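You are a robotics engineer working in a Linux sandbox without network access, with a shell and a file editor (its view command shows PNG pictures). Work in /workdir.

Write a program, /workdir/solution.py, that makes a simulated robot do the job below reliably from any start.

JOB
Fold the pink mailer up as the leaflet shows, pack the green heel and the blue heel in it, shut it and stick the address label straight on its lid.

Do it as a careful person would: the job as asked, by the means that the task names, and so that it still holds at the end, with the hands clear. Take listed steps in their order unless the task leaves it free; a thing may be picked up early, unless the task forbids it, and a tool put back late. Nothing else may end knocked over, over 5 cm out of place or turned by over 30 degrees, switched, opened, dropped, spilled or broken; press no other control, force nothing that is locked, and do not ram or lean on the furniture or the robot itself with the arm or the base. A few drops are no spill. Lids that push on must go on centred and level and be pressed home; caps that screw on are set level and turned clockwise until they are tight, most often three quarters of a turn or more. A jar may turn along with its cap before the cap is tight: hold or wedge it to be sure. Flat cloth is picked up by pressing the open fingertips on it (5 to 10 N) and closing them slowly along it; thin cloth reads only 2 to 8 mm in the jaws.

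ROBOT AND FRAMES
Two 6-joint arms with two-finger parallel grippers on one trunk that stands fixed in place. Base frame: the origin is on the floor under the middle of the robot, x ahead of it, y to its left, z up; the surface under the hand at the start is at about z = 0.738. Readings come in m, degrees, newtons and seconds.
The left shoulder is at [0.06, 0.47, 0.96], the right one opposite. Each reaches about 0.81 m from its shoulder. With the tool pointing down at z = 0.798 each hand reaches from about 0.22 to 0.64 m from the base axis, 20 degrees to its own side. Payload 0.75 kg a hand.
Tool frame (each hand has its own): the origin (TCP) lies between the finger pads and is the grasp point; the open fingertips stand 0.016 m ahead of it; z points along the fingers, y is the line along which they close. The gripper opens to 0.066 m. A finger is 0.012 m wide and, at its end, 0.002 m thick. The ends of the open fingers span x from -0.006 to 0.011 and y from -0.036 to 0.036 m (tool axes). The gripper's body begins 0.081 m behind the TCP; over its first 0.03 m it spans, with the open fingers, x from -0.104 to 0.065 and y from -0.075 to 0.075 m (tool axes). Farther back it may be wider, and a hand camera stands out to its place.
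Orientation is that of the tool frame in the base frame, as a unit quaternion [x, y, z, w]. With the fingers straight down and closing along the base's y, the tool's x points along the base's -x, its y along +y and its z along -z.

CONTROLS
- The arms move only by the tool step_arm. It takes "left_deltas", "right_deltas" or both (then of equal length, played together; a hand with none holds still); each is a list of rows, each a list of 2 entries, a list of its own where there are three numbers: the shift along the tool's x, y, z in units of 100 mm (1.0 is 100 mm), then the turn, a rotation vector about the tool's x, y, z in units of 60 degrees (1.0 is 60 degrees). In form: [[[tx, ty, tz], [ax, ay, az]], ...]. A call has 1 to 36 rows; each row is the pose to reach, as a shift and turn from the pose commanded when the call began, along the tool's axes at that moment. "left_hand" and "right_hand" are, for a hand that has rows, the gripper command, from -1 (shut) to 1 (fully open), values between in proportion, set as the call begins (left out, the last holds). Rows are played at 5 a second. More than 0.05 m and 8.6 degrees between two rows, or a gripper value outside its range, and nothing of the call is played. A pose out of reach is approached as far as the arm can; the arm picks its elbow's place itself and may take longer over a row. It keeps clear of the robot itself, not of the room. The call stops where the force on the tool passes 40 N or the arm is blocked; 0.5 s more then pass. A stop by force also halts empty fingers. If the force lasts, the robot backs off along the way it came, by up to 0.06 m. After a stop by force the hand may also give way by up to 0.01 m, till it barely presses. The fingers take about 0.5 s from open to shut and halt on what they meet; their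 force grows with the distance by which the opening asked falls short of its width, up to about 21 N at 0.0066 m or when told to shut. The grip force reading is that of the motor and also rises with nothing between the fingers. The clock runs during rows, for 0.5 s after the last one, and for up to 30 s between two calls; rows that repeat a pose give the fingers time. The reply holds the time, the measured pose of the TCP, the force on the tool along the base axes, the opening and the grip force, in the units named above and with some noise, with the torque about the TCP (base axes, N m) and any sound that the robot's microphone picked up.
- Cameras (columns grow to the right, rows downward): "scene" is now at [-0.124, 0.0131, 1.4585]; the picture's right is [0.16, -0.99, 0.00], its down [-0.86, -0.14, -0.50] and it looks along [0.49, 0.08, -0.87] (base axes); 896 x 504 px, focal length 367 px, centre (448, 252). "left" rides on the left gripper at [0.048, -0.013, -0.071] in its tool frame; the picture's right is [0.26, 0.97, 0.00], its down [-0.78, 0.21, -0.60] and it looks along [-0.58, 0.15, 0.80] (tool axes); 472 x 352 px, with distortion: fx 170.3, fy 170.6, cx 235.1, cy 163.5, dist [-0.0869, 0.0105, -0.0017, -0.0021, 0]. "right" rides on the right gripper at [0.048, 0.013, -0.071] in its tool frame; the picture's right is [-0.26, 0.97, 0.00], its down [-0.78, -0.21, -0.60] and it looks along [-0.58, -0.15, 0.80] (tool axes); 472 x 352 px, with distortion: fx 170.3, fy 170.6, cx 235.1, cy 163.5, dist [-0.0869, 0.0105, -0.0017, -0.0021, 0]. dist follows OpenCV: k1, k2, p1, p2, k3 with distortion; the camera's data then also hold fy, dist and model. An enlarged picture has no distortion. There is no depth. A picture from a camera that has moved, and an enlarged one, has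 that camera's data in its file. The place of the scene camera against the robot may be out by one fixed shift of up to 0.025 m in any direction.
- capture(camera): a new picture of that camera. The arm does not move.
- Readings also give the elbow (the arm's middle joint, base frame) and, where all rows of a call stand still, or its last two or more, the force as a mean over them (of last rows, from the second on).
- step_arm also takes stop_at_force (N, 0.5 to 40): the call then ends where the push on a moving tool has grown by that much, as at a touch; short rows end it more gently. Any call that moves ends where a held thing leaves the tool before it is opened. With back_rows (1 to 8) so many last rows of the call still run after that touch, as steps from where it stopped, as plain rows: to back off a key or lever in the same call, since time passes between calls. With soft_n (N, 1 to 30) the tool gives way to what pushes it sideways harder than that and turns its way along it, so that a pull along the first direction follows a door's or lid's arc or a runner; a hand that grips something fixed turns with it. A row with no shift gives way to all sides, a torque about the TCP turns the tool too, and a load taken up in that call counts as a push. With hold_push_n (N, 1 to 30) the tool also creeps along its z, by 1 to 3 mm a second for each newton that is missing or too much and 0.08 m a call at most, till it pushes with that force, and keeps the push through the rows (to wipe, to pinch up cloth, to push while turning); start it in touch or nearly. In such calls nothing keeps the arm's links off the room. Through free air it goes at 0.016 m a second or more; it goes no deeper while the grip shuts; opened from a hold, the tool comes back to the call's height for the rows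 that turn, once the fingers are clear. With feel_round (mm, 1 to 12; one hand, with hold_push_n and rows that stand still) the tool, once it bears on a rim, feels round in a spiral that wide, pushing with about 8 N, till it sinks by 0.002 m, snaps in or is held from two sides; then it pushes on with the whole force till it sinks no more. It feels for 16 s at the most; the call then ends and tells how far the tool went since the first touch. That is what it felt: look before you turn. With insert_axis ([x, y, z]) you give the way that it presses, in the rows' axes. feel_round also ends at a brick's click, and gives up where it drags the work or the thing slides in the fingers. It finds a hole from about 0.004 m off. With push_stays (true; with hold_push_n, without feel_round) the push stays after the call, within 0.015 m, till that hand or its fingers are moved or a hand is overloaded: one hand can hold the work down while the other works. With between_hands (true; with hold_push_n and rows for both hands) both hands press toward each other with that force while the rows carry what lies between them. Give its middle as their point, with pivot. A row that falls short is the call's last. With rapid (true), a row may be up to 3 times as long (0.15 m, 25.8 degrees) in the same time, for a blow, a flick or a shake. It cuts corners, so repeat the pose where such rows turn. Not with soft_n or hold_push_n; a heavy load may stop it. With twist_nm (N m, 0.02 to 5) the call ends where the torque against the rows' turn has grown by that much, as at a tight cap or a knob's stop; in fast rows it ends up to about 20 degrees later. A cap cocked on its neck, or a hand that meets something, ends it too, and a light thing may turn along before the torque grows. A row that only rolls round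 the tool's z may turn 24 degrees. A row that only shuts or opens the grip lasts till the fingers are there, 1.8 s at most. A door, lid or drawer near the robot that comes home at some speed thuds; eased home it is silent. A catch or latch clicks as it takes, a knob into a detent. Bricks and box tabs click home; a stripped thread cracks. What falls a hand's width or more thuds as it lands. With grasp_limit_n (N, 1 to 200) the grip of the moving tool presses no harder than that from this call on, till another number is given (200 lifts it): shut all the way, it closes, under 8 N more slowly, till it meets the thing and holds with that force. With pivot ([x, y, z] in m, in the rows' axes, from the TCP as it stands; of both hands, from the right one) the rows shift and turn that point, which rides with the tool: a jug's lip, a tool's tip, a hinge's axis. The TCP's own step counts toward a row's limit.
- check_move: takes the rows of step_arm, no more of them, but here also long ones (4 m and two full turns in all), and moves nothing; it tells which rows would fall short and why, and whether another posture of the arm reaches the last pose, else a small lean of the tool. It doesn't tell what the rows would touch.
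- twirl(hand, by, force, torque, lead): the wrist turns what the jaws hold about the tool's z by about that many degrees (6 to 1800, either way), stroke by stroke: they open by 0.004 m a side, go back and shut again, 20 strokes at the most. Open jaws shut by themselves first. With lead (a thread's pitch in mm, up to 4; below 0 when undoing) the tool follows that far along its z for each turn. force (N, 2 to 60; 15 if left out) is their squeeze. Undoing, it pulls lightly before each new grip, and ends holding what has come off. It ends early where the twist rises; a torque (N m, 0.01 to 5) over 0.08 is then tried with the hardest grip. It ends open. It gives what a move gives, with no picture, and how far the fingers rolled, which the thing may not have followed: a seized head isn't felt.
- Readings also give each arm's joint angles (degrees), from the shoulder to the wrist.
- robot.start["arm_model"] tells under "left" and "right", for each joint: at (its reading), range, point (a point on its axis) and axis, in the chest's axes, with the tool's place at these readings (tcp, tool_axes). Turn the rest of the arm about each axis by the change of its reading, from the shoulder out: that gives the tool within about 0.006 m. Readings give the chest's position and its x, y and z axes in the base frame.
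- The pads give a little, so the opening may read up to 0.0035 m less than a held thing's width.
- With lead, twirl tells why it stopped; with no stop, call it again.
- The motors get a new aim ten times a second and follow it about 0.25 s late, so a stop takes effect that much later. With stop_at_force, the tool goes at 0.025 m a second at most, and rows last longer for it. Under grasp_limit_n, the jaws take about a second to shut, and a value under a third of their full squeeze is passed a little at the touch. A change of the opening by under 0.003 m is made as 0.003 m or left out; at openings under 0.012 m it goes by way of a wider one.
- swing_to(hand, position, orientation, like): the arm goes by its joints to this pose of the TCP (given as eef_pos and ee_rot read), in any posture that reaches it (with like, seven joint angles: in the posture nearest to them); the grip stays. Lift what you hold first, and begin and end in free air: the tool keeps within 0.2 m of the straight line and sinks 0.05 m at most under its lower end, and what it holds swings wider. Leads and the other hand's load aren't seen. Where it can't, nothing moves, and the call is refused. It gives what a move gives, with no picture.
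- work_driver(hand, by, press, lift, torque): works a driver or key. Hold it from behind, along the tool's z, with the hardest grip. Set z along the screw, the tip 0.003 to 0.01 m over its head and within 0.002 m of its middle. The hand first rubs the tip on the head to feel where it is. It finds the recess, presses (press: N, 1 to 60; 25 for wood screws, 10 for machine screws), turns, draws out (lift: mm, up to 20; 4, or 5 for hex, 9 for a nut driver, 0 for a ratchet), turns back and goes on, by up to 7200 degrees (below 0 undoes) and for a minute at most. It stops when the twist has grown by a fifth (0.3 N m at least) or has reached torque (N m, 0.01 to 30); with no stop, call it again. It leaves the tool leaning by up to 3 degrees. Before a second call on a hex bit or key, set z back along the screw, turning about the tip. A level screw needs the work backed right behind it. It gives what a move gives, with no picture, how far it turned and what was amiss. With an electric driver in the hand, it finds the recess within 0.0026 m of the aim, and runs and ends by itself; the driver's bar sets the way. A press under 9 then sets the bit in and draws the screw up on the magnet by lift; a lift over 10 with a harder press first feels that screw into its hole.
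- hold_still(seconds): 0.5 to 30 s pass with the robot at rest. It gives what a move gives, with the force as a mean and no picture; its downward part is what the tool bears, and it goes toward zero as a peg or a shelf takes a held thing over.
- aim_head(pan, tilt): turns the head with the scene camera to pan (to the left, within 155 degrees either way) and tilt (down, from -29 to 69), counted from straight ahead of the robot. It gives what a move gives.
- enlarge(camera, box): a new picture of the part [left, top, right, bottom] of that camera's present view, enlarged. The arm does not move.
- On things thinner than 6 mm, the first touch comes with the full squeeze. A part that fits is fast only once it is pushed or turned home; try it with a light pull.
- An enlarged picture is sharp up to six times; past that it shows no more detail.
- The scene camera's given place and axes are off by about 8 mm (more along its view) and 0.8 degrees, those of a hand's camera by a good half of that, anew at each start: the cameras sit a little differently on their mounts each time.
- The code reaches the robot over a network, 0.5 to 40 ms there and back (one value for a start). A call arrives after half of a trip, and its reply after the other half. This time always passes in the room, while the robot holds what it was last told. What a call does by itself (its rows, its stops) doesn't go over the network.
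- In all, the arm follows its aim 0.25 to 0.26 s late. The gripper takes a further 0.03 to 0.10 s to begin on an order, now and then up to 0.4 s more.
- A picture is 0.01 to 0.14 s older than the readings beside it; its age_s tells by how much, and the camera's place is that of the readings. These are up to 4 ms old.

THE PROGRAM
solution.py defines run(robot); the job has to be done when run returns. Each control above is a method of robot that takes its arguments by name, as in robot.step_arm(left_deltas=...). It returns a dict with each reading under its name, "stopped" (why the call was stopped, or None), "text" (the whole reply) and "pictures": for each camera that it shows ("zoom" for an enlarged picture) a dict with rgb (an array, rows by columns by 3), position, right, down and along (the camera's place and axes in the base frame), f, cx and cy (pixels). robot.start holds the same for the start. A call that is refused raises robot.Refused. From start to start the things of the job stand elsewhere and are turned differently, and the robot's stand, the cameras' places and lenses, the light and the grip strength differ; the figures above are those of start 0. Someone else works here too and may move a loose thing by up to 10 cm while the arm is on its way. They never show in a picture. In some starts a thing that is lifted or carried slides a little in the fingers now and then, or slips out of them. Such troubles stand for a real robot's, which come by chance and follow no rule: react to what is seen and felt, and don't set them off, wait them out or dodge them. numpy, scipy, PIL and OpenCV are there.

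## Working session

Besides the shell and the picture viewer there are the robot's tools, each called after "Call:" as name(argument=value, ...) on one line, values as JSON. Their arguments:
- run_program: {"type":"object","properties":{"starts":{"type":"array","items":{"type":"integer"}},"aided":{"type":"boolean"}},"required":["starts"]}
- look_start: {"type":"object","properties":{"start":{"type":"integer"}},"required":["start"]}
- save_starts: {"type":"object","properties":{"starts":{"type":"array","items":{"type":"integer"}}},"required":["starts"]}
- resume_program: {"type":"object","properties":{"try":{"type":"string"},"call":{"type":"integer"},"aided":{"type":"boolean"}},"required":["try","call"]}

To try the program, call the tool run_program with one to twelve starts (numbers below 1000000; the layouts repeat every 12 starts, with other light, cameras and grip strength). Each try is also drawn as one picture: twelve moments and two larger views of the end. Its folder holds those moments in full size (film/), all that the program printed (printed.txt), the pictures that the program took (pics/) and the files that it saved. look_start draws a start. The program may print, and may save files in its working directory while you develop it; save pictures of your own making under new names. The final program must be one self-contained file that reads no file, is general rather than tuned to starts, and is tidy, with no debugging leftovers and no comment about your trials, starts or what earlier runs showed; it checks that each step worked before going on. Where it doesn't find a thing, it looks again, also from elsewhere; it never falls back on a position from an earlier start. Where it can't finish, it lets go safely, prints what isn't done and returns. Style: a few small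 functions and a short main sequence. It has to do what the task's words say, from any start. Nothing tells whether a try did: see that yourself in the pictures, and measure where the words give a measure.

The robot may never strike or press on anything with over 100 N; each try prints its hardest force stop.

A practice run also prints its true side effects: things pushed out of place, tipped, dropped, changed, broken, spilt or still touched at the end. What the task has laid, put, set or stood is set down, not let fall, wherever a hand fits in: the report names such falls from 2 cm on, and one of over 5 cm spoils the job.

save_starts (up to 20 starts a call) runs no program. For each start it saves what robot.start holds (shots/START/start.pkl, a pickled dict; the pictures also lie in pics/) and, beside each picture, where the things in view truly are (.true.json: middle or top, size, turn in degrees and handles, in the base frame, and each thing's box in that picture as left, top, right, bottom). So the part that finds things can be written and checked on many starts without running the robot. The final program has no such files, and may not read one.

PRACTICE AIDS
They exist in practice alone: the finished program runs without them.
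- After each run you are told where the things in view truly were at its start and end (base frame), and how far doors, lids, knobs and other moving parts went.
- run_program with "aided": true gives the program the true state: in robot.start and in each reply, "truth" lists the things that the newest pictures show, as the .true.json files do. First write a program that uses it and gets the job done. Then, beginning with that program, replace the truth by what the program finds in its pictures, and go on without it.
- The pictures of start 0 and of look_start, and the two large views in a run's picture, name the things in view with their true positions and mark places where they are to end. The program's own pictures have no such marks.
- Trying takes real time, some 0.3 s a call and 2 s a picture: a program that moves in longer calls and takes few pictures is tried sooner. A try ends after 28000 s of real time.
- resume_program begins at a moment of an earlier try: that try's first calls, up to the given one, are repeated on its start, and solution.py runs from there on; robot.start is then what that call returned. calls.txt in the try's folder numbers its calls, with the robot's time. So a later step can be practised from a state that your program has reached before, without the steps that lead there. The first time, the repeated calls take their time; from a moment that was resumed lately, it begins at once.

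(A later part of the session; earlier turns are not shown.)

```bash
cd /workdir/dev; cat p5_moves.py
```

```text
# ---------------------------------------------------------------- moves on the mailer

OPEN = 66


def sd(a):
    return np.sin(rad(a))


def cd(a):
    return np.cos(rad(a))


def up(T, mm):
    return pose((0, 0, mm / 1000)) @ T


def hand(frame, p, lean, close, finger=0, width=OPEN):
    """A tip pose in mm of the frame. The hand leans by (x, y) degrees; finger = +-1 puts that finger's tip at p."""
    M = turn(np.cross(Z, rad(vec(*lean[:2], 0)))) @ axes(-Z, close)
    return frame @ pose((vec(*p) - finger * width / 2 * M[:, 1]) / 1000, M)


def rest_pose(arm):
    return hand(np.eye(4), (300, -400 * arm.side, 1000), (0, 0), arm.side * X)


def aside(rig, arm, T):
    """T moved up and out to where the hand can turn clear of the mailer."""
    x, y, z = apply(inv(rig.box), T[:3, 3])
    return pose(apply(rig.box, vec(arm.side * max(arm.side * x, 0.2), min(y, 0.06), max(z, 0.15))), T[:3, :3])


def come(rig, arm, T, width=None):
    """Turns the hand, beside the mailer, the way that T has it."""
    rig.go(arm, aside(rig, arm, arm.goal), rest=0, spare=90)
    rig.travel(arm, aside(rig, arm, T), None if width is None else width / 1000)


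def leave(rig, arm):
    """Lets go, draws the fingers back and takes the hand aside."""
    free = up(arm.goal, 10 * (arm.push[2] < 0))
    arm.push, arm.offset = np.zeros(3), np.zeros(3)
    if norm(aside(rig, arm, arm.goal) - arm.goal) > 0.02:
        if arm.squeeze > 3 and arm.width > 0.0005:
            rig.grip(arm, arm.width + 0.016)
        back = free @ pose((0, 0, -0.04))
        high = up(back, max(0, 110 - 1000 * (back - rig.box)[2, 3]))
        rig.go(arm, arm.goal, free, blend(free, back, 0.25), back, high, aside(rig, arm, high), spare=90)


def bear(rig, arm, force):
    """Adjusts the downward push of a hand that stands on the card."""
    for _ in range(4):
        if abs(arm.force[2] - force) > 3:
            arm.push[2] -= 0.7 * (force - arm.force[2])
            rig.play({arm: [arm.goal]}, rest=2)


def land(rig, arm, T):
    """Sets a fingertip lightly on the table."""
    rig.go(arm, up(T, 6))
    rig.settle(arm)
    for force in (3, 5, 7, 9):
        arm.push = -force * Z
        rig.go(arm, T, step=0.002, rest=2)
        if rig.miss(arm)[2] < 0.0013:
            break
    rig.mark(f'landed{force}', arm)
    arm.offset[2] -= (force - 3) * GIVE @ jacobian(arm.side, arm.q)[2] ** 2
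    arm.push = -3 * Z


def press(rig, arm, T, force, width=OPEN, high=100):
    come(rig, arm, T, width)
    rig.go(arm, up(T, high), up(T, 6))
    rig.settle(arm)
    arm.push = vec(0, 0, -0.6 * force)
    rig.go(arm, T, step=0.002, rest=2)
    bear(rig, arm, force)


def hold(rig, arm, x, y, lean, force=20, width=OPEN, flip=1):
    """Holds the card down with both fingertips."""
    press(rig, arm, hand(rig.box, (x, y, 3.5 + 4.8 * sd(lean)), (arm.side * lean, 0), flip * arm.side * Y), force, width)


def lift_off(rig, arm, mm=100):
    arm.push = np.zeros(3)
    rig.go(arm, arm.goal, up(arm.goal, 10), up(arm.goal, mm))


def drag(rig, target, spot):
    """Drags the mailer under the left fingertips, a short way at a time, till the spot is where the target has it."""
    arm, T, force = rig.left, hand(rig.box, spot, (0, 0), rig.box[1, :3]), 15
    way = (target - rig.box)[:3] @ vec(*spot, 1000) / 1000
    press(rig, arm, T, force, high=70)
    arm.push[:2] = 0.45 * force * unit(way[:2])
    for leg in line(T, pose(way) @ T):
        rig.go(arm, leg, step=0.008, rest=0)
        rig.mark('leg', arm)
        bear(rig, arm, force)
    rig.box = pose(way) @ rig.box


def swivel(rig, angle):
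    """Turns the flat blank by pushing on a side edge of its tuck flap."""
    arm, side, pivot = rig.left, np.sign(angle), pose((0, -0.06, 0))

    def at(share, gap=0):
        box = rig.box @ pivot @ pose(M=rz(share * angle)) @ inv(pivot)
        return hand(pose(apply(box, vec(side * (78 + gap), 238, 0) / 1000)), (0, 0, 0), (-8, 14) if side > 0 else (0, -3), -X)
    come(rig, arm, at(0, 7), 0)
    rig.go(arm, up(at(0, 7), 60), rest=0)
    land(rig, arm, at(0, 7))
    arm.push = vec(0, 3 * side, -4)
    for share in np.linspace(0, 1, int(abs(angle) / rad(10)) + 2)[1:]:
        rig.go(arm, at(share), step=0.008)
        rig.mark('swivel', arm)
    rig.box = rig.box @ pivot @ pose(M=rz(angle)) @ inv(pivot)


def place_blank(rig, target):
    angle = yaw_of(inv(rig.box) @ target)
    roomy = pose((0, -0.1 * min(angle, 0), 0)) @ target
    if abs(angle) > rad(3) and norm((roomy - rig.box) @ vec(0, 0.07, 0, 1)) < 0.025:
        swivel(rig, angle)
    else:
        drag(rig, roomy, (0, 70, 3.5))


def prise(rig, arm, hinge, out, length, close, angle, force):
    """Lifts a flat flap by the friction of one fingertip that the gripper presses against its edge."""
    finger, holder, way = np.sign(close @ out), rig.other(arm), rig.box[:3, :3] @ out

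    def at(a, gap, z=0):
        return hand(rig.box, hinge + (length * cd(a) + gap) * out + (length * sd(a) + z) * Z, 6 * out, close, finger)
    come(rig, arm, at(0, 4), OPEN)
    rig.go(arm, at(0, 10, 90), at(0, 10, 20), rest=0)
    land(rig, arm, at(0, 5))
    arm.push, holder.push[:2] = -2 * Z - force * way, force * way[:2]
    rig.play({arm: [at(0, 1.5)], holder: [holder.goal]})
    rig.grip(arm, 0, force=force)
    rig.mark('edge', *rig.arms)
    reached = 0
    for a in range(6, angle + 12, 6):
        arm.push = -force * (way * cd(a) + Z * sd(a))
        rig.go(arm, at(a, 1.5), step=0.002, rest=0)
        rig.mark(f'arc{a}', arm)
        if arm.width < 0.003 or arm.squeeze < 0.5:
            break
        reached = deg(np.arcsin(min(rig.fingertip(arm, finger)[2] / length, 1)))
        if reached > angle:
            break
    arm.push, holder.push[:2] = np.zeros(3), 0
    rig.play({arm: line(arm.goal, at(0, 6, length * sd(reached) + 5), 0.006), holder: [holder.goal]}, {arm: OPEN / 1000})
    return reached


def behind(hinge, out, length, a):
    """Where a fingertip stands to push a flap from behind at angle a."""
    if a < 90:
        depth = np.interp(a, (40, 90), (20, 10))
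        return hinge + ((length + 1.5) * cd(a) + 1.5 * sd(a) - 0.3 * depth * cd(a)) * out + max(length * sd(a) - depth, 5) * Z
    return hinge + ((length - 10) * cd(a) + 1.5 * sd(a)) * out + ((length - 10) * sd(a) + 1.5 - 1.5 * cd(a)) * Z


def pinch(rig, arm, least=0.5):
    rig.grip(arm, 0)
    rig.mark('pinch', arm)
    if arm.width < least / 1000:
        raise Failed(f'the {arm.name} fingers came up empty')


def grip_tuck(rig):
    arm, hinge = rig.left, vec(50, 220, 0)
    path = [hinge + (0, 60, 40), hinge + (0, 60, 3.5), hinge + (0, 49, 3.5)] + [behind(hinge, Y, 54, a) for a in range(18, 80, 10)]
    path = [hand(rig.box, p, (0, 12), -Y, -1) for p in path]
    come(rig, arm, path[0], OPEN)
    rig.go(arm, up(path[0], 30))
    rig.go(arm, *path[:2], step=0.008)
    rig.settle(arm, 0.0015)
    rig.go(arm, *path[2:], step=0.008)
    rig.go(arm, hand(rig.box, hinge + (0, 32 * cd(78), 32 * sd(78)), (0, 12), -Y), grip=0, step=0.011)
    pinch(rig, arm)


def tuck_pose(rig, floor, back, tuck):
    """The pinch on the tuck flap at these angles of the floor (about its front crease), the back wall and the flap."""
    places = folded({FRONT: floor, BACK: back, TUCK: tuck})
    p = apply(inv(places[FRONT]), apply(places[TUCK], vec(50, 252, 1.5)) + places[BACK][:3, 1])
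    return hand(rig.box, p, (0, 90 - floor - back - tuck), rz(rad(-0.7 * max(back - 105, 0))) @ -Y)


def carry_tuck(rig, stages):
    rig.go(rig.left, *[tuck_pose(rig, *stage) for stage in stages], step=0.012)
    rig.mark('carry', rig.left)


def press_crease(rig, arm, T, wall, seconds):
    """Presses the front (-1) or back (1) wall down until it stands at 150 degrees."""
    for force in range(24, 70, 5):
        arm.push = rig.box[:3, :3] @ vec(0, -0.3 * wall, -0.8) * force
        rig.go(arm, T, step=0.003)
        _, y, z = rig.fingertip(arm)
        if deg(np.arctan2(z - 1.5, wall * y - 54)) > 145.5 or norm(arm.force) > 32:
            break
    rig.note(rig.robot.hold_still(seconds=seconds))
    rig.mark(f'pressed{force}', arm)
    arm.push = np.zeros(3)


def behind_lid(rig, a, length=None):
    p = behind(vec(0, 54, 0), Y, length or np.interp(a, (95, 125), (166, 100)), a) + np.interp(a, (90, 120), (6, 0)) * Y
    return hand(rig.box, p, (0, np.interp(a, (80, 110), (0, 20))), -Y)


def flatten_back(rig):
    arm, at = rig.left, partial(behind_lid, rig)
    first = int(min(rig.angles[BACK] - 9, 70))
    round_the_wing = [pose(rig.box[:3, :3] @ vec(*p) / 1000) @ at(first) for p in ((-180, 30, 70), (-30, 30, 25))]
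    come(rig, arm, round_the_wing[0], 0)
    rig.go(arm, *round_the_wing)
    rig.go(arm, *map(at, (*range(first, 111, 10), 125)), at(130, 60), step=0.015)
    press_crease(rig, arm, at(148, 60), 1, 2)
    rig.go(arm, at(130, 60), *map(at, range(125, 69, -10)), pose(-0.19 * rig.box[:3, 0]) @ up(at(66), 20))


def right_back(rig, arm):
    """Stands the back wall upright by a push on the lid's wing."""
    def at(a, x=100):
        return hand(rig.box, (arm.side * x, 64 + 135 * cd(a), 135 * sd(a)), (arm.side * 26, 0), X)
    come(rig, arm, at(52, 165), 0)
    rig.go(arm, at(52, 165))
    rig.go(arm, *map(at, (52, 70, 94, 70)), at(70, 165), step=0.015)


def flatten_front(rig):
    arm, hinge = rig.right, vec(20, -54, 0)

    def at(a, width, z=0):
        return hand(rig.box, behind(hinge, -Y, 60, a) + z * Z, (arm.side * 25, -11), -Y, 1, width)
    start = pose(rig.box[:3, 1] * -0.003) @ at(10, OPEN, 1)
    come(rig, arm, start, OPEN)
    rig.go(arm, up(start, 90))
    if rig.angles[FRONT] < 40:
        rig.go(arm, up(start, 30))
        rig.settle(arm, 0.0015)
        rig.go(arm, start, *[at(a, OPEN) for a in range(20, 101, 10)], step=0.008)
        rig.mark('front up', arm)
        rig.go(arm, *[at(a, OPEN) for a in (80, 60, 40)], at(40, OPEN, 45))
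    rig.go(arm, at(35, 0, 45), grip=0)
    rig.go(arm, at(35, 0, 15), *[at(a, 0, 4 * (a < 90)) for a in range(50, 131, 10)], step=0.008)
    press_crease(rig, arm, at(148, 0), -1, 2)
    rig.go(arm, *[at(a, 0) for a in range(130, 69, -20)], at(70, 0, 40))


# Along a back ear's swing: its angle, the hand's lean outward and backward, its twist, the fingertip's height and gap.
BACK_EAR_WAY = np.transpose([(-30, 38, 2, 21, 23, 3), (-10, 38, 5, 18, 19, 3), (10, 38, 5, 14, 17, 4), (30, 38, 3, 8, 16, 5), (60, 38, -8, -6, 19, 7),
                             (90, 38, -16, -10, 23, 7), (120, 36, -24, -12, 28, 7), (150, 33, -28, -12, 32, 6), (175, 33, -29, -12, 33, 4)])


def back_ear_pose(frame, side, e):
    out, back, twist, z, gap = (np.interp(e, BACK_EAR_WAY[0], row) for row in BACK_EAR_WAY[1:])
    p = (side * (85 + 38 * cd(max(e, -10)) + gap * sd(e)), 54 - 38 * sd(e) + gap * cd(e), z)
    return hand(frame, p, (side * out, back), rz(rad(side * twist)) @ -Y, -1, 56)


def fold_back_ear(rig, arm):
    """Swings an ear right round, so that it springs back to square."""
    def at(e):
        return back_ear_pose(rig.box, arm.side, e)
    outside = pose(rig.box[:3, 0] * arm.side * 0.025) @ up(at(-30), 45)
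    come(rig, arm, outside, 56)
    rig.go(arm, outside, at(-30))
    for angles in ((-10, 5, 20, 35), (50, 65, 80, 95), (110, 125, 140), (155, 175)):
        rig.go(arm, *map(at, angles), step=0.006)
        rig.mark(f'ear{angles[-1]}', arm)
    rig.go(arm, *map(at, range(160, 69, -15)), pose(rig.box[:3, 0] * arm.side * 0.06) @ up(at(70), 90))


def fold_front_ear(rig, arm):
    """Pushes an ear round with the front finger, then squeezes it against the front wall with the rear one."""
    def at(x, y, z, finger=0, width=0, lean=28, twist=-10):
        return hand(rig.box, (arm.side * x, y, z), (arm.side * lean, -3), rz(rad(arm.side * twist)) @ -Y, finger, width)
    come(rig, arm, at(118, -84, 85, 1, 44), 44)
    rig.go(arm, at(118, -84, 85, 1, 44), at(118, -84, 16, 1, 44))
    rig.go(arm, *[at(x, y, 17, 1, 44) for x, y in ((124, -54), (117, -32), (104, -22), (91, -32))], step=0.006)
    rig.mark('ear a', arm)
    rig.grip(arm, 0, 2)
    rig.go(arm, at(93, -32, 24, twist=12), step=0.008)
    rig.grip(arm, 0.046, 2)
    rig.mark('opened', arm)
    rig.go(arm, at(91, -22, 28, -1, 46, 22, 10), at(55, -22, 33, -1, 46, 16, 0), step=0.008)
    rig.mark('ear b', arm)
    rig.go(arm, at(52, -52, 33, lean=16, twist=0), grip=0, step=0.004, rest=3)
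    rig.mark('ear c', arm)


def let_go(rig, arm):
    rig.go(arm, pose(rig.box[:3, 1] * 0.01) @ arm.goal, grip=0.06)
    rig.go(arm, up(arm.goal, 60), step=0.015)


def carry_tray(rig, arm, *places):
    """Moves the pinched tray through places."""
    arm.push = np.zeros(3)
    rig.go(arm, *[B @ inv(rig.box) @ arm.goal for B in places], step=0.012)
    rig.box = places[-1]


def set_down(rig, arm, place):
    carry_tray(rig, arm, up(place, 8))
    arm.push = -14 * Z
    rig.go(arm, up(arm.goal, -8), step=0.003, rest=2)
    rig.box = place


def start_side(rig, arm, place):
    """Lifts the tray, slips a finger under its side flap and bends that up."""
    out, hinge, holder = arm.side * X, vec(arm.side * 88.3, -15, 0), rig.other(arm)

    def at(p):
        return hand(place, p, 20 * out, rz(rad(-15 * arm.side)) @ X, arm.side)
    carry_tray(rig, holder, up(rig.box, 15), up(place, 35) @ pose(M=ry(rad(-6 * arm.side))))
    rig.mark('lifted', holder)
    rig.travel(arm, at(hinge + 140 * out + 130 * Z), grip=OPEN / 1000)
    rig.go(arm, at(hinge + 140 * out + 25 * Z), at(hinge + 118 * out + 25 * Z), step=0.015)
    rig.mark('under', arm)
    set_down(rig, holder, place)
    rig.mark('down', *rig.arms)
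    rig.go(arm, *[at(behind(hinge, out, 126, a)) for a in range(20, 101, 10)], step=0.012)
    rig.mark('side up', *rig.arms)
    rig.go(arm, *[at(behind(hinge, out, 126, a) + z * Z) for a, z in ((70, 0), (50, 0), (50, 50))])


def fold_side(rig, arm):
    out, hinge = arm.side * X, vec(arm.side * 88.3, -15, 0)

    def raising(a, z=0):
        return hand(rig.box, behind(hinge, out, 126, a) + z * Z, 26 * out, rz(rad(-25 * arm.side * cd(a))) @ X)

    def rolling(x, z, lean, width=OPEN):
        return hand(rig.box, (arm.side * x, -15, z), lean * out, X, -arm.side, width)
    come(rig, arm, raising(22, 90), 0)
    rig.go(arm, raising(22, 90), raising(22, 28), *[raising(a, -5) for a in range(50, 91, 10)], step=0.012)
    rig.mark('side up', arm)
    rig.go(arm, rolling(92, 102, 26), grip=OPEN / 1000, step=0.01)
    arm.push = -4 * Z
    for way in ([(76, 98, 26), (67, 85, 26)], [(65, 70, 24), (66, 56, 20)], [(60, 42, 16), (56, 28, 12)], [(60, 13, -5)]):
        rig.go(arm, *[rolling(*p) for p in way], step=0.006)
        rig.mark('roll', arm)
    arm.push = np.zeros(3)
    rig.go(arm, rolling(80, 15, -5, 10), grip=0, rest=4)
    rig.mark('squeezed', arm)
    x = arm.side * rig.fingertip(arm)[0] - 5
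    clicks = rig.clicks
    for _ in range(4):
        arm.push = -8 * Z
        rig.go(arm, rolling(x, 14, -11, 10), grip=0, rest=3)
        rig.mark('rocked', arm)
        if rig.clicks > clicks:
            break
        rig.grip(arm, 0, force=5)
        rig.go(arm, rolling(x, 14, 5, 10))
        rig.grip(arm, 0)
    arm.push = np.zeros(3)
    rig.go(arm, rolling(x, 14, 0, 10))


def seat_side(rig, arm):
    x = rig.fingertip(arm)[0]

    def at(inward, y, z, twist):
        return hand(rig.box, (x - arm.side * inward, y, z), (0, 0), rz(rad(-arm.side * twist)) @ X)
    rig.go(arm, at(0, -15, 74, 0), grip=0.03, step=0.015)
    rig.go(arm, at(2, -30, 71, 40), grip=0, rest=2)
    rig.settle(arm)
    arm.push = -24 * Z
    rig.go(arm, at(2, -30, 64, 40), step=0.003, rest=3)
    rig.mark('seat', arm)
    lift_off(rig, arm, 20)


def on_panel(rig, name, angles):
    """The frame in which a panel keeps the coordinates it has in the flat blank."""
    T = folded(angles)[name]
    return rig.box @ pose(T[:3, 3] / 1000, T[:3, :3])


def wing_pose(rig, side, lid, wing, back=0, lean=15):
    frame = on_panel(rig, ('wing', side), {('back', 0): 88, ('lid', 0): lid, ('wing', side): wing})
    ahead = np.interp(lid, (10, 54), (20, 13))
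    M = ry(rad(0.02 * side * wing)) @ axes(vec(-side * sd(ahead), -cd(ahead), sd(lean) * sd(wing)), side * Z)
    return frame @ pose((vec(side * 109, 183, 1.5) - back * M[:, 2]) / 1000, M)


def tuck_wings(rig):
    def both(*stages, grip=None, rest=1):
        rig.play({arm: [wing_pose(rig, arm.side, *stage) for stage in stages] for arm in rig.arms}, grip and dict.fromkeys(rig.arms, grip), rest)
    for arm in rig.arms:
        come(rig, arm, wing_pose(rig, arm.side, 0, 0, 50), 40)
        rig.go(arm, wing_pose(rig, arm.side, 0, 0, 50))
    both(*[(0, 0, back) for back in (35, 20, 10, 0)])
    both((0, 0), grip=1e-9, rest=3)
    rig.mark('wings', *rig.arms)
    both(*[(0, wing) for wing in range(5, 51, 5)], rest=0)
    for arm in rig.arms:
        arm.push = -4 * arm.side * rig.box[:3, 0]
    both(*[(0, wing) for wing in range(53, 99, 5)])
    rig.mark('bent', *rig.arms)
    for arm in rig.arms:
        arm.push[2] = -5
    both(*[(lid, 98) for lid in (*range(3, 19, 3), *range(22, 55, 4))])
    rig.mark('lid', *rig.arms)
    left, right = rig.arms

    def leave(arm, lean):
        arm.push = np.zeros(3)
        rig.play({arm: [wing_pose(rig, arm.side, 50, 88, back, lean) for back in (0, 0, 0, 10, 25, 40, 55)]}, {arm: 0.016})
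        rig.mark('out', *rig.arms)
        rig.go(arm, pose(arm.side * 0.03 * rig.box[:3, 0]) @ up(arm.goal, 30), step=0.015)
        rig.mark('left', *rig.arms)

    def on_lid(z):
        return hand(rig.box, (10, -12, z), (25, 0), Y)
    left.push = -4 * Z
    right.push = np.zeros(3)
    rig.play({left: [wing_pose(rig, -1, 50, 88, 0, lean) for lean in (10, 5, 0)], right: [wing_pose(rig, 1, 50, 88)]})
    rig.mark('straight', *rig.arms)
    leave(right, 15)
    come(rig, right, on_lid(190), 0)
    rig.go(right, on_lid(190), on_lid(150))
    rig.go(right, on_lid(114), step=0.008)
    rig.shot('on lid', *rig.arms)
    leave(left, 0)
    right.push = -6 * Z
    rig.go(right, on_lid(88), step=0.006)
    rig.mark('pressed', right)
    right.push = np.zeros(3)
    rig.go(right, on_lid(150), step=0.012)
    rig.go(right, on_lid(200))
    rig.go(right, aside(rig, right, right.goal))


def bend_tuck(rig, lid, tuck):
    """Pushes the tuck flap's edge toward the lid's hinge with the side of the shut fingers."""
    arm = rig.right

    def at(lid, tuck, gap=0):
        p = apply(folded({('back', 0): 90, ('lid', 0): lid, ('tuck', 0): tuck})['tuck', 0], vec(6, 274, 0))
        return hand(rig.box, p, (25, np.interp(tuck, (30, 110), (12, -10))), Y) @ pose(vec(0, -8.5 - 0.9 * gap, 15 - 0.4 * gap) / 1000)
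    come(rig, arm, at(lid, tuck, 35), 0)
    rig.go(arm, at(lid, tuck, 35), at(lid, tuck, 10))
    arm.push = rig.box[:3, :3] @ vec(0, 4, -2)
    rig.go(arm, at(lid, tuck), at(lid, tuck + 20), at(48, 60), at(48, 80), at(47, 100), at(45, 124), step=0.007)
    rig.mark('tuck', *rig.arms)
    arm.push = np.zeros(3)
    rig.go(arm, at(47, 100), at(47, 70), at(47, 60, 25), step=0.01)
    rig.go(arm, up(arm.goal, 50))


def tuck_in(rig):
    """Rolls the tuck flap under with the front finger while the rear one brings the lid down."""
    arm = rig.right

    def at(y, z, lean):
        return hand(rig.box, (6, y + rig.fingertip(rig.left)[1] - 58.3, z), (25, lean), Y, -1, 50)
    rig.go(arm, at(-62, 165, 0), grip=0.05)
    arm.push = rig.box[:3, :3] @ vec(0, 3, -2)
    rig.go(arm, at(-63, 126, -4), at(-54, 106, -8), at(-35, 99, -12), step=0.008)
    rig.mark('rolled', *rig.arms)
    rig.go(arm, at(-35, 99, -12))
    rig.settle(arm, 0.003)
    rig.mark('settled', *rig.arms)
    arm.push[2] = -5
    rig.go(arm, at(-37, 82, -12), at(-46, 70, -12), step=0.005)
    rig.mark('close', *rig.arms)
    arm.push, arm.offset = np.zeros(3), np.zeros(3)
    rig.go(arm, at(-52, 80, -12), at(-54, 100, -12), at(-54, 135, 0), step=0.012)


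def shut_lid(rig):
    left, right = rig.arms
    stop = [hand(rig.box, (0, y, z), (-35, 24), -Y) for y, z in ((79, 125), (79, 45), (59, 45))]
    come(rig, left, stop[0], 0)
    rig.go(left, *stop)
    bend_tuck(rig, rig.angles[LID], rig.angles[TUCK])
    tuck_in(rig)
    rig.mark('free', right)
    rig.go(right, hand(rig.box, (6, -30, 125), (25, 0), Y), grip=0)
    rig.go(right, up(right.goal, -45), step=0.008)
    right.push = -16 * Z
    rig.go(right, up(right.goal, -15), step=0.004, rest=3)
    rig.mark('shut', right)
    lift_off(rig, right)
    rig.go(left, *stop[::-1], aside(rig, left, stop[0]))
```

```bash
cd /workdir/dev; cat p6_job.py; cat d_dev.py; cat build.py e1.py x_common.py show.sh
```

```text
# ---------------------------------------------------------------- folding

def station(rig, x, y):
    return flat_pose(x, y, -np.pi / 2, rig.box[2, 3])


def near(A, B, mm=8, degrees=4):
    return norm((A - B)[:2, 3]) < mm / 1000 and abs(yaw_of(inv(A) @ B)) < rad(degrees)


def lift_tuck(rig):
    hold(rig, rig.right, 26, 126, 36, 28)
    prise(rig, rig.left, vec(16, 220, 0), Y, 54, -Y, 45, 12)


def crack_walls(rig):
    """With the tuck flap as a handle, bends the back wall up, then tips the floor up against the front wall."""
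    left, right = rig.arms
    if rig.angles.get(BACK, 0) < 35:
        hold(rig, right, 141, 18, 30, 24)
        grip_tuck(rig)
        carry_tuck(rig, [(0, 5, 73), (0, 15, 66), (0, 30, 55), (0, 45, 42), (0, 62, 30), (0, 75, 20), (0, 90, 10), (0, 105, 0),
                         (0, 120, -10), (0, 134, -20), (0, 110, 5), (0, 90, 20), (0, 75, 30), (0, 64, 33)])
        leave(rig, right)
    else:
        T = tuck_pose(rig, 0, rig.angles[BACK], 15)
        come(rig, left, T @ pose((0, 0, -0.07)), OPEN)
        rig.go(left, T @ pose((0, 0, -0.07)), T)
        pinch(rig, left)
    rig.box = station(rig, 0.356, 0.175)
    carry_tuck(rig, [(0, 60, 33)])
    look(rig, {BACK: 56})
    hold(rig, right, 60, -76, 28, 26, 24)
    carry_tuck(rig, [(10, 62, 30), (20, 62, 25), (35, 62, 15), (54, 62, 5), (35, 62, 15), (20, 62, 25)])
    lift_off(rig, right, 50)
    carry_tuck(rig, [(10, 62, 35), (0, 62, 45)])
    leave(rig, right)
    for _ in range(3):
        look(rig, {FRONT: 20})
        if near(rig.box, station(rig, 0.364, 0.175), 4, 90):
            break
        carry_tray(rig, left, station(rig, 0.364, 0.175))
    rig.grip(left, OPEN / 1000)
    rig.go(left, up(left.goal, 50))


def hold_side(rig, arm):
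    hold(rig, arm, arm.side * 168, 0, 18, 30)


def raise_back(rig):
    hold_side(rig, rig.right)
    flatten_back(rig)


def turn_back_ear(rig, arm):
    hold_side(rig, rig.other(arm))
    if rig.angles[BACK] < 82:
        right_back(rig, arm)
    fold_back_ear(rig, arm)


def raise_front(rig):
    hold_side(rig, rig.left)
    flatten_front(rig)


def turn_front_ear(rig, arm):
    hold_side(rig, rig.other(arm))
    fold_front_ear(rig, arm)
    let_go(rig, arm)


def grip_tray(rig, arm):
    """The left hand takes the front wall, the right one the finished right wall."""
    T = hand(rig.box, (-40, -52, 33), (-16, -3), -Y) if arm is rig.left else hand(rig.box, (85, -15, 14), (0, 0), X)
    come(rig, arm, T, 36)
    rig.go(arm, up(T, 70))
    rig.go(arm, T, step=0.015)
    pinch(rig, arm)


def shut_side(rig, arm):
    holder, place = rig.other(arm), station(rig, 0.35, 0.12)
    grip_tray(rig, holder)
    if rig.angles.get(('outer', arm.side), 0) < 20:
        start_side(rig, arm, station(rig, 0.36, 0.19) if arm is rig.right else place)
    if rig.box is not place:
        carry_tray(rig, holder, up(rig.box, 12))
        set_down(rig, holder, place)
    if arm is rig.right:
        right_back(rig, arm)
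    rig.go(arm, aside(rig, arm, arm.goal))
    look(rig, {('outer', arm.side): 35, BACK: 88})
    fold_side(rig, arm)
    seat_side(rig, arm)
    leave(rig, arm)


# ---------------------------------------------------------------- heels

PARKING = [(0.36, 0.5), (0.46, 0.5), (0.5, 0.41), (0.28, 0.51)]


def find_heel(rig, colour):
    return seek(rig, rig.left, f'the {colour} heel', partial(heels_in, colour=colour, table=rig.box[2, 3]))


def heel_grasp(arm, heel):
    """The handiest grasp, across the heel's width if the gripper then clears the robot, the leaflet and the wall."""
    def cost(T):
        rail, block = apply(T, np.array([(0, -0.08, -0.1), (0, 0.08, -0.1)])), apply(T, vec(-0.11, 0, -0.12))
        x, y, _ = np.vstack([rail, block]).max(0)
        cramped = max(0, 0.2 - rail[:, 0].min()) + max(0, x - 0.58) + max(0, y - 0.6)
        return 200 * cramped + 3 * abs(T[:3, 1] @ heel[:3, 0]) + abs(arm.posture(T)[5] + 1)
    return min((hand(heel @ pose(M=rz(k * np.pi / 2)), (0, 0, 7), (0, -7), X) for k in range(4)), key=cost)


def take_heel(rig, colour):
    arm, heel = rig.left, find_heel(rig, colour)
    for _ in range(4):
        rig.travel(arm, up(heel_grasp(arm, heel), 110), OPEN / 1000)
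        rig.go(arm, up(arm.goal, -65), rest=2)
        seen = heels_in(rig.from_hand(arm), colour, rig.box[2, 3])
        rig.mark(f'heel seen {[np.round((T - heel)[:2, 3] * 1000) for T in seen]}')
        if seen and near(seen[0], heel, 12, 360):
            break
        rig.travel(arm, rest_pose(arm))
        heel = find_heel(rig, colour)
    grasp = heel_grasp(arm, seen[0] if seen else heel)
    rig.travel(arm, up(grasp, 25))
    rig.settle(arm, 0.0015)
    rig.go(arm, grasp, step=0.008)
    pinch(rig, arm, 40)
    rig.go(arm, up(grasp, 30), step=0.01)


def put_heel(rig, T):
    """Lowers the heel until it rests on something, and lets it go."""
    arm = rig.left
    for height in (22, 13, 6, 0):
        rig.go(arm, up(T, height), step=0.01 if height > 20 else 0.004)
        if rig.miss(arm)[2] > 0.004:
            break
    rig.mark('placed', arm)
    rig.grip(arm, arm.width + 0.009)
    rig.go(arm, up(T, 40), step=0.015)


def in_the_way(rig, colour):
    x, y, _ = find_heel(rig, colour)[:3, 3]
    return not (y > 0.47 or (y > 0.38 and x > 0.48))


def park_heel(rig, colour):
    other = [T for name in COLOURS if name != colour for T in heels_in(rig.scene(TABLE), name, rig.box[2, 3])]
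    spot = next(p for p in PARKING if all(norm(T[:2, 3] - p) > 0.085 for T in other))
    take_heel(rig, colour)
    T = heel_grasp(rig.left, flat_pose(*spot, 0, rig.box[2, 3]))
    rig.travel(rig.left, up(T, 40))
    put_heel(rig, T)
    rig.travel(rig.left, rest_pose(rig.left))


def pack_heel(rig, colour, x):
    arm = rig.left
    take_heel(rig, colour)
    T = hand(rig.box, (x, -5, 10), (0, -7), X)
    over = pose(-0.008 * rig.box[:3, 1]) @ up(T, 80)
    outside = pose(aside(rig, arm, over)[:3, 3] - 0.06 * Z, rz(rad(25)) @ over[:3, :3])
    rig.travel(arm, up(outside, -45))
    rig.go(arm, outside, over, up(T, 40))
    put_heel(rig, T)
    rig.go(arm, over, outside)
    rig.travel(arm, rest_pose(arm))


def packed(rig, colour):
    view = rig.scene(region(rig.box, (-100, 100), (-60, 60), (0, 60)))
    points = view.on_level(np.argwhere(coloured(view, colour))[:, ::-1], rig.box[2, 3] + 0.022)
    inside = (abs(apply(inv(rig.box), points)[:, :2]) < (0.079, 0.052)).all(1).sum()
    return inside * (norm((view.camera - rig.box)[:3, 3]) * 1000 / view.f) ** 2 > 400


# ---------------------------------------------------------------- the label

def corner(label, bend, back=0):
    """The pinch on the label's near right corner, bent up by so many degrees."""
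    M = axes(vec(-sd(35), cd(35), 0), -Z)
    return label @ pose((0, -0.0117, 0), rx(rad(-bend))) @ pose((vec(30, -10, 0) - back * M[:, 2]) / 1000, M)


def label_place(rig):
    return rig.box @ pose((0.012, 0, 0.0625), rx(rad(2)))


def peel_label(rig):
    arm, find = rig.right, partial(labels_in, z=rig.box[2, 3] + 0.0755)
    rig.travel(arm, rest_pose(arm))
    for _ in range(3):
        label = seek(rig, arm, 'the label', find)
        rig.travel(arm, up(corner(label, 30, 30), 90), 0.024)
        rig.go(arm, up(corner(label, 30, 30), 12), rest=2)
        seen = next(find(rig.from_hand(arm)), None)
        rig.mark(f'label seen {seen is not None and np.round((seen - label)[:2, 3] * 1000)}')
        if seen is not None and near(seen, label, 5):
            break
        rig.travel(arm, rest_pose(arm))
    rig.go(arm, corner(label, 30, 30))
    rig.settle(arm, 0.001)
    rig.go(arm, up(corner(label, 30), -2), step=0.006)
    rig.settle(arm, 0.001)
    rig.go(arm, corner(label, 30), grip=0, rest=3)
    for x, z in ((-2, 8), (-5, 18), (-5, 70)):
        rig.go(arm, corner(label @ pose((x / 1000, 0, z / 1000)), 30), step=0.005)
        rig.mark('peel', arm)
        if rig.miss(arm)[2] < -0.012:
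            rig.go(arm, corner(label, 30), corner(label, 30, 40), grip=0.024, step=0.004)
            raise Failed('the label does not peel')


def dab(rig, arm, x, y, width):
    T = hand(label_place(rig), (x, y, 3), (35 * arm.side, 0), Y)
    arm.push = np.zeros(3)
    rig.go(arm, up(arm.goal, 10), up(T, 14), up(T, 6), grip=width / 1000, step=0.012, rest=0)
    arm.push = -8 * Z
    rig.go(arm, T, step=0.003, rest=3)
    rig.mark('dab', arm)


def label_on_lid(rig, height=0):
    place = label_place(rig)
    found = labels_in(rig.scene(region(place, (-90, 80), (-55, 55), (0, 10))), place[2, 3] + height / 1000)
    return next((T for T in found if near(T, place, 25, 30)), None)


def stick_label(rig):
    left, right = rig.arms
    peel_label(rig)

    def held(place, tilt, height=0):
        return corner(up(place, height) @ pose((0, 0.035, 0), rx(rad(-tilt))) @ pose((0, -0.035, 0)), 34 - tilt)
    place = up(label_place(rig), 2)
    rig.go(right, held(place, 34, 60), held(place, 34, 20))
    rig.go(right, *[held(place, tilt) for tilt in (34, 18, 4)], step=0.005)
    rig.settle(right)
    seen = label_on_lid(rig, 6)
    rig.mark(f'laid {seen is not None and (np.round((seen - place)[:2, 3] * 1000), deg(yaw_of(inv(place) @ seen)))}', right)
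    if seen is not None and not near(seen, place, 5, 3):
        rig.go(right, flat_pose(*place[:2, 3], yaw_of(place), seen[2, 3]) @ inv(seen) @ right.goal, step=0.004)
    come(rig, left, hand(place, (0, 0, 0), (-35, 0), Y), 24)
    rig.go(left, hand(place, (-30, 12, 40), (-35, 0), Y))
    for x, y, width in ((-8, 12, 24), (-28, 0, 46), (-28, 0, 0), (0, 12, 24)):
        dab(rig, left, x, y, width)
    rig.go(right, right.goal @ pose((0, -0.004, 0)), grip=0.008, rest=3)
    rig.go(right, right.goal @ pose((0, 0, -0.035)), step=0.003)
    leave(rig, right)
    for x, y, width in ((28, 12, 24), (0, -23, 10), (28, -23, 10)):
        dab(rig, left, x, y, width)


# ---------------------------------------------------------------- the job

def attempt(rig, what, step, done=None, expected=(), spare=18, tries=3):
    """Runs a step until a look shows it done: by default, till the expected creases are within spare degrees."""
    for _ in range(tries):
        try:
            step(rig)
        except (Failed, rig.robot.Refused) as trouble:
            print(f'{what}: {trouble}')
            rig.halt()
        for arm in rig.arms:
            leave(rig, arm)
        look(rig, expected)
        if done() if done else all(rig.angles[name] > angle - spare for name, angle in expected.items()):
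            return rig.passed(what)
    raise Failed(what)


def bring(rig, x, y, step, mm, degrees):
    place = station(rig, x, y)
    if not near(rig.box, place, mm, degrees):
        attempt(rig, 'placing the mailer', partial(step, target=place), lambda: near(rig.box, place, mm, degrees), tries=9)


def prepare(rig):
    survey(rig, np.random.default_rng(1))
    rig.passed('survey')


def clear_table(rig):
    for colour in COLOURS:
        if in_the_way(rig, colour):
            attempt(rig, f'moving the {colour} heel aside', partial(park_heel, colour=colour), lambda: not in_the_way(rig, colour))
    look(rig)


def job(rig):
    yield prepare,
    yield clear_table,
    yield bring, 0.245, 0.13, place_blank, 8, 4
    yield attempt, 'lifting the tuck flap', lift_tuck, None, {TUCK: 17}, 7
    yield attempt, 'creasing the walls', crack_walls, None, {FRONT: 18, BACK: 55}, 8
    yield attempt, 'the back wall', raise_back, None, {BACK: 87, ('back ear', -1): -12, ('back ear', 1): -12}, 14
    for arm in rig.arms:
        yield attempt, f'the {arm.name} back ear', partial(turn_back_ear, arm=arm), None, {('back ear', arm.side): 80, BACK: 70}
    yield attempt, 'the front wall', raise_front, None, {FRONT: 82, ('front ear', -1): -8, ('front ear', 1): -8}, 12
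    for arm in rig.arms[::-1]:
        yield attempt, f'the {arm.name} front ear', partial(turn_front_ear, arm=arm), None, {('front ear', arm.side): 90}, 25
    for arm in rig.arms[::-1]:
        yield attempt, f'the {arm.name} side', partial(shut_side, arm=arm), None, {(kind, arm.side): 90 for kind in ('outer', 'top', 'inner')}
    for colour, x in zip(COLOURS, (28, -28)):
        yield attempt, f'packing the {colour} heel', partial(pack_heel, colour=colour, x=x), partial(packed, rig, colour)
    yield attempt, "the lid's wings", tuck_wings, None, {LID: 46, TUCK: 15, ('wing', -1): 85, ('wing', 1): 85}
    yield attempt, 'shutting the lid', shut_lid, None, {LID: 91, TUCK: 89}, 8
    yield bring, 0.4, 0.09, partial(drag, spot=(0, 0, 62.5)), 15, 25
    yield attempt, 'the label', stick_label, lambda: label_on_lid(rig) is not None


# ---------------------------------------------------------------- DEV
import pickle, base64, zlib, time
np.set_printoptions(precision=1, suppress=True, linewidth=200)
_print = print


def print(*a):
    with open('log.txt', 'a') as f:
        _print(*a, file=f)


def ints(v): return '(' + ','.join(str(int(round(x))) for x in v) + ')'


NAMES = ['front wall', 'back wall', 'lid', 'tuck flap'] + [s + ' ' + n for s in ('left', 'right') for n in ('front ear', 'back ear', 'outer wall', 'wall top', 'inner wall', 'lid wing')]
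SHORT = ['F', 'B', 'L', 'T'] + [s + n for s in 'lr' for n in ('fe', 'be', 'o', 't', 'i', 'w')]
KEYS = [('front', 0), ('back', 0), ('lid', 0), ('tuck', 0)] + [(k, s) for s in (-1, 1) for k in ('front ear', 'back ear', 'outer', 'top', 'inner', 'wing')]
PIV = {'': (0, 0), ' front wall': (0, -54), ' back wall': (0, 54), ' right outer wall': (88.3, 0), ' left outer wall': (-88.3, 0)}
CEN = {' front wall': (0, -84), ' lid': (0, 167.6), ' right outer wall': (118.75, 0), ' left outer wall': (-118.75, 0), ' right inner wall': (185, 0), ' left inner wall': (-185, 0), ' back wall': (0, 84.65)}


def things(reply): return {t['name']: t for t in reply.get('truth') or []}


def true_box(reply):
    tr = things(reply)
    if 'pink mailer' not in tr:
        if 'pink mailer lid' in tr and tr['pink mailer lid']['now'] > 85 and 'pink mailer front wall' in tr:
            w = tr['pink mailer front wall']
            return flat_pose(*w['pivot'][:2], rad(tr['pink mailer lid'].get('yaw', -90)), w['pivot'][2]) @ pose((0, .054, 0)) if 0 else None
        return None
    m = tr['pink mailer']
    pairs = [(v, tr['pink mailer' + k].get('pivot', m['centre'])[:2]) for k, v in PIV.items() if 'pink mailer' + k in tr]
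    pairs += [(v, tr['pink mailer' + k]['centre'][:2]) for k, v in CEN.items() if 'pink mailer' + k in tr and abs(tr['pink mailer' + k]['centre'][2] - m['centre'][2]) < .0015 and abs(tr['pink mailer' + k]['now']) < 2]
    A, B = np.array(pairs, float).transpose(1, 0, 2)
    x = least_squares(lambda x: np.r_[(A @ rz(x[2])[:2, :2].T + x[:2] - B * 1000).ravel(), deg(x[2]) - m['yaw']], vec(*m['centre'][:2], rad(m['yaw']) / 1000) * 1000).x
    return flat_pose(x[0] / 1000, x[1] / 1000, x[2], m['centre'][2] - 0.0015)


def true_angles(reply):
    tr = {k.replace('pink mailer ', ''): t for k, t in things(reply).items()}
    ang = {k: tr[n]['now'] for n, k in zip(NAMES, KEYS) if n in tr}
    if 'lid' not in tr and 'right lid wing' in tr and 'pink mailer' in tr and tr['right lid wing']['now'] > 30:
        w = tr['right lid wing']; c = apply(inv(true_box(reply)), vec(*w['centre'])) * 1000
        ang[LID] = deg(np.arctan2(55 - c[1], c[2] - 62.8) - np.arctan2(23.2 * np.sin(rad(w['now'])), 53))
    return ang


def off3(E): return f"{E[0, 3] * 1000:.1f} {E[1, 3] * 1000:.1f} {deg(yaw_of(E)):.1f}"


class DevRig(Rig):
    log = []
    stage, gauge, quiet, seen_q, n = 0, None, (), [], 0
    trust = 'eyes'          # or 'truth'

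    @property
    def fake(self): return type(self.robot._r).__name__ == 'Fake'

    def trace(self, plans, reply):
        DevRig.clock = reply.get("clock", 0)
        self.log.append(({a.name: (a.q.copy(), a.aim.copy(), a.way.copy(), a.command.copy(), a.offset.copy(), a.force.copy()) for a in plans}))
        for l in reply['text'].split('\n'):
            if l and not l.startswith(('left_', 'right_', 'chest', 'head', 'clock', 'right joints', 'left joints')):
                print('   !', l[:150])
        b = self.true()
        if b is not None:
            last = getattr(DevRig, 'last', b)
            if not near(b, last, 4, 2): print(f'   ~ box moved {off3(inv(last) @ b)} call {self.robot.count}', *[a.name[0] + ints(self.fingertip(a)) for a in plans])
            DevRig.last = b

    def true(self):
        b = true_box(self.reply)
        if b is None or self.gauge is None: return None
        b = self.gauge @ b
        b[2, 3] = self.table
        return b

    def say(self, tag, *arms):
        s = tag
        B = np.eye(4) if self.box is None else inv(self.box)
        for a in arms:
            s += f' | {a.name[0]} {ints(apply(B, a.tip()[:3, 3]) * 1000)} m{ints(B[:3, :3] @ self.miss(a) * 1000)} F{ints(B[:3, :3] @ a.force)} w{a.width * 1000:.1f} g{getattr(a, "squeeze", 0)}'
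        ang = true_angles(self.reply)
        s += ' | ' + ' '.join(f"{n}{ang[k]:.0f}" for n, k in zip(SHORT, KEYS) if k in ang and abs(ang[k]) > 1.6 and (n in "LT" or abs(ang[k] - 90) > 2.6))
        if self.true() is not None:
            tilt = things(self.reply)['pink mailer']['tilt']
            s += f" | off {off3(B @ self.true())}" + (f" t{tilt}" if tilt else '')
        print(s)

    def run(self, routes, grips=None, rest=1):
        for a, r in routes.items(): DevRig.seen_q += [(a.name[0], *deg(q)) for q in r]
        if self.fake: self.robot._r.check(routes, grips)
        super().run(routes, grips, rest)

    def joints_report(self, tag):
        for n in 'lr':
            Q = np.array([q[1:] for q in DevRig.seen_q if q[0] == n])
            if len(Q): print('#', tag, n, 'q3>%.0f |q4|<%.0f q5 %.0f..%.0f q6 %.0f..%.0f q2<%.0f' % (Q[:, 2].min(), abs(Q[:, 3]).max(), Q[:, 4].min(), Q[:, 4].max(), Q[:, 5].min(), Q[:, 5].max(), Q[:, 1].max()))
        DevRig.seen_q = []

    def mark(self, tag, *arms):
        if not tag.startswith(self.quiet): self.say('  ' + tag, *arms)

    def keep(self, tag, view, **more):
        DevRig.n += 1
        cv2.imwrite(f's{DevRig.n:03d}_{tag.replace(" ", "_")}.png', view.rgb[..., ::-1].astype(np.uint8))
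        pickle.dump(dict(camera=view.camera, f=view.f, centre=view.centre, truth=self.reply.get('truth'), gauge=self.gauge, true=self.true(), stage=self.stage, **more),
                    open(f's{DevRig.n:03d}_{tag.replace(" ", "_")}.pkl', 'wb'))

    def scene(self, points):
        view = super().scene(points)
        if not self.fake: self.keep(f'st{self.stage}', view, box=self.box, angles=dict(self.angles))
        return view

    def from_hand(self, arm):
        view = super().from_hand(arm)
        if not self.fake and self.stage: self.keep(f'st{self.stage}_{arm.name}', view, box=self.box, angles=dict(self.angles))
        return view

    def track(self, view, box, angles, doubtful):
        if self.fake: return box, angles, 1
        t = time.process_time()
        b, a, cover = track(view, box, angles, doubtful)
        tb, ta = self.true(), true_angles(self.reply)
        print(f' look s{DevRig.n} {time.process_time() - t:.0f}s cover {cover:.2f} moved {off3(inv(box) @ b)}', '' if tb is None else 'err ' + off3(inv(tb) @ b),
              ' '.join(f"{n}{a.get(k, 0):.0f}" + (f"/{ta[k]:.0f}" if k in ta and abs(ta[k] - a.get(k, 0)) > 4 else '') for n, k in zip(SHORT, KEYS)
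                       if k in doubtful or (k in ta and abs(ta[k] - a.get(k, 0)) > 6)))
        if self.trust == 'truth':
            return (b if tb is None else tb), {k: ta.get(k, angles[k]) for k in angles}, 1
        return b, a, cover

    def passed(self, what):
        if what == 'survey' and true_box(self.reply) is not None:
            self.gauge = self.box @ inv(true_box(self.reply))
            print('gauge', off3(inv(true_box(self.reply)) @ self.box), f'z {self.gauge[2, 3] * 1000:.1f}')
        if what == 'survey': self.table = self.box[2, 3]; cv2.imwrite('backdrop.png', self.backdrop.rgb[..., ::-1].astype(np.uint8))
        if self.fake: self.joints_report(what)
        print(f'== {self.stage} {what} ok, call {self.robot.count}, t {getattr(DevRig, "clock", 0):.0f}')

    def shot(self, tag, *arms):
        if not self.fake: self.scene(BENCH)
        self.say(f'  {tag} s{DevRig.n}', *arms)

    def save(self, name):
        state = {k: v for k, v in self.__dict__.items() if k not in ('robot', 'reply', 'arms')}
        self.eye.rgb = None
        state['backdrop'] = {'_obj': 'View', **self.backdrop.__dict__, 'rgb': cv2.imencode('.jpg', self.backdrop.rgb.astype(np.uint8), [1, 97])[1]}
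        pickle.dump(zlib.compress(pickle.dumps({k: ({'_obj': type(v).__name__, **v.__dict__} if hasattr(v, '__dict__') else v) for k, v in state.items()})), open(f'state_{name}.pkl', 'wb'))
        open('states.txt', 'a').write(f'STATE {name} after call {self.robot.count}\n')

    def load(self):
        for k, v in pickle.loads(zlib.decompress(base64.b64decode(STATE))).items():
            if isinstance(v, dict) and '_obj' in v:
                o = globals()[v['_obj']].__new__(globals()[v['_obj']])
                o.__dict__.update({a: b for a, b in v.items() if a != '_obj'})
                v = o
            setattr(self, k, v)
        self.arms = (self.left, self.right)
        self.backdrop.rgb = np.float32(cv2.imdecode(self.backdrop.rgb, 1))
        cv2.imwrite('backdrop.png', self.backdrop.rgb[..., ::-1].astype(np.uint8))
        if self.fake: self.robot._r.attach(self)


class Counted:
    def __init__(self, robot, count=0):
        self._r, self.count, self.start, self.Refused = robot, count, robot.start, robot.Refused

    def __getattr__(self, k):
        f = getattr(self._r, k)

        def call(**kw):
            self.count += 1
            return f(**kw)
        return call


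def guarded(body):
    def run(robot):
        rig = DevRig(Counted(robot, COUNT))
        if STATE: rig.load()
        try:
            body(rig, *rig.arms)
        except (Failed, robot.Refused) as e:
            print('FAILED', e)
            if rig.fake: raise
            if rig.box is not None: rig.shot('failed', *rig.arms)
        pickle.dump(rig.log, open('log.pkl', 'wb'))
    return run


def stages(rig, last=99):
    for i, (f, *args) in enumerate(job(rig)):
        if rig.stage == i <= last:
            f(rig, *args)
            rig.stage += 1
            rig.save(rig.stage)
"""build.py exp.py [run_dir state_name]: concatenates the parts into ../solution.py"""
import sys, glob, base64, pickle, re, os
os.chdir(os.path.dirname(os.path.abspath(__file__)))
src=''.join(open(f).read() for f in sorted(glob.glob('p[0-9]*_*.py'),key=lambda f:f.split('_')[0].ljust(4,'0')))+open('d_dev.py').read()+open('x_common.py').read()
if len(sys.argv)>2:
    run=sys.argv[2]
    n=re.findall(rf'STATE {sys.argv[3]} after call (\d+)',open(f'../runs/{run}/states.txt').read())[-1]
    src+=f"\nSTATE={base64.b64encode(pickle.load(open(f'../runs/{run}/state_{sys.argv[3]}.pkl','rb')))!r}\nCOUNT={n}\n"
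    print('resume',run,'call',n)
else: src+="\nSTATE=None\nCOUNT=0\n"
open('lib.py','w').write(src)
open('../solution.py','w').write(src+open(sys.argv[1]).read())

@guarded
def run(rig, L, R):
    rig.quiet=('sight','blank')
    stages(rig, 20)

def Bv(rig, *v): return rig.box[:3, :3] @ vec(*v)
def onpanel(rig, A, finger, name):
    b = rig.true()
    if b is None: b = rig.box
    return apply(inv(folded({**rig.angles, **true_angles(rig.reply)})[name]), apply(inv(b) @ A.tip(), vec(0, finger * A.width / 2, 0)) * 1000)
#!/bin/bash
# show.sh [n-th newest run or dir] [grep -v pattern]: log of a run
cd /workdir; if [ -d "runs/$1" ] && [ -n "$1" ]; then d=runs/$1; else d=runs/$(ls runs | sort | tail -${1:-1} | head -1); fi; echo $d
grep -v "${2:-^zzz}" $d/log.txt 2>/dev/null | cut -c1-200 ; grep -A22 Traceback $d/printed.txt | tail -5
```

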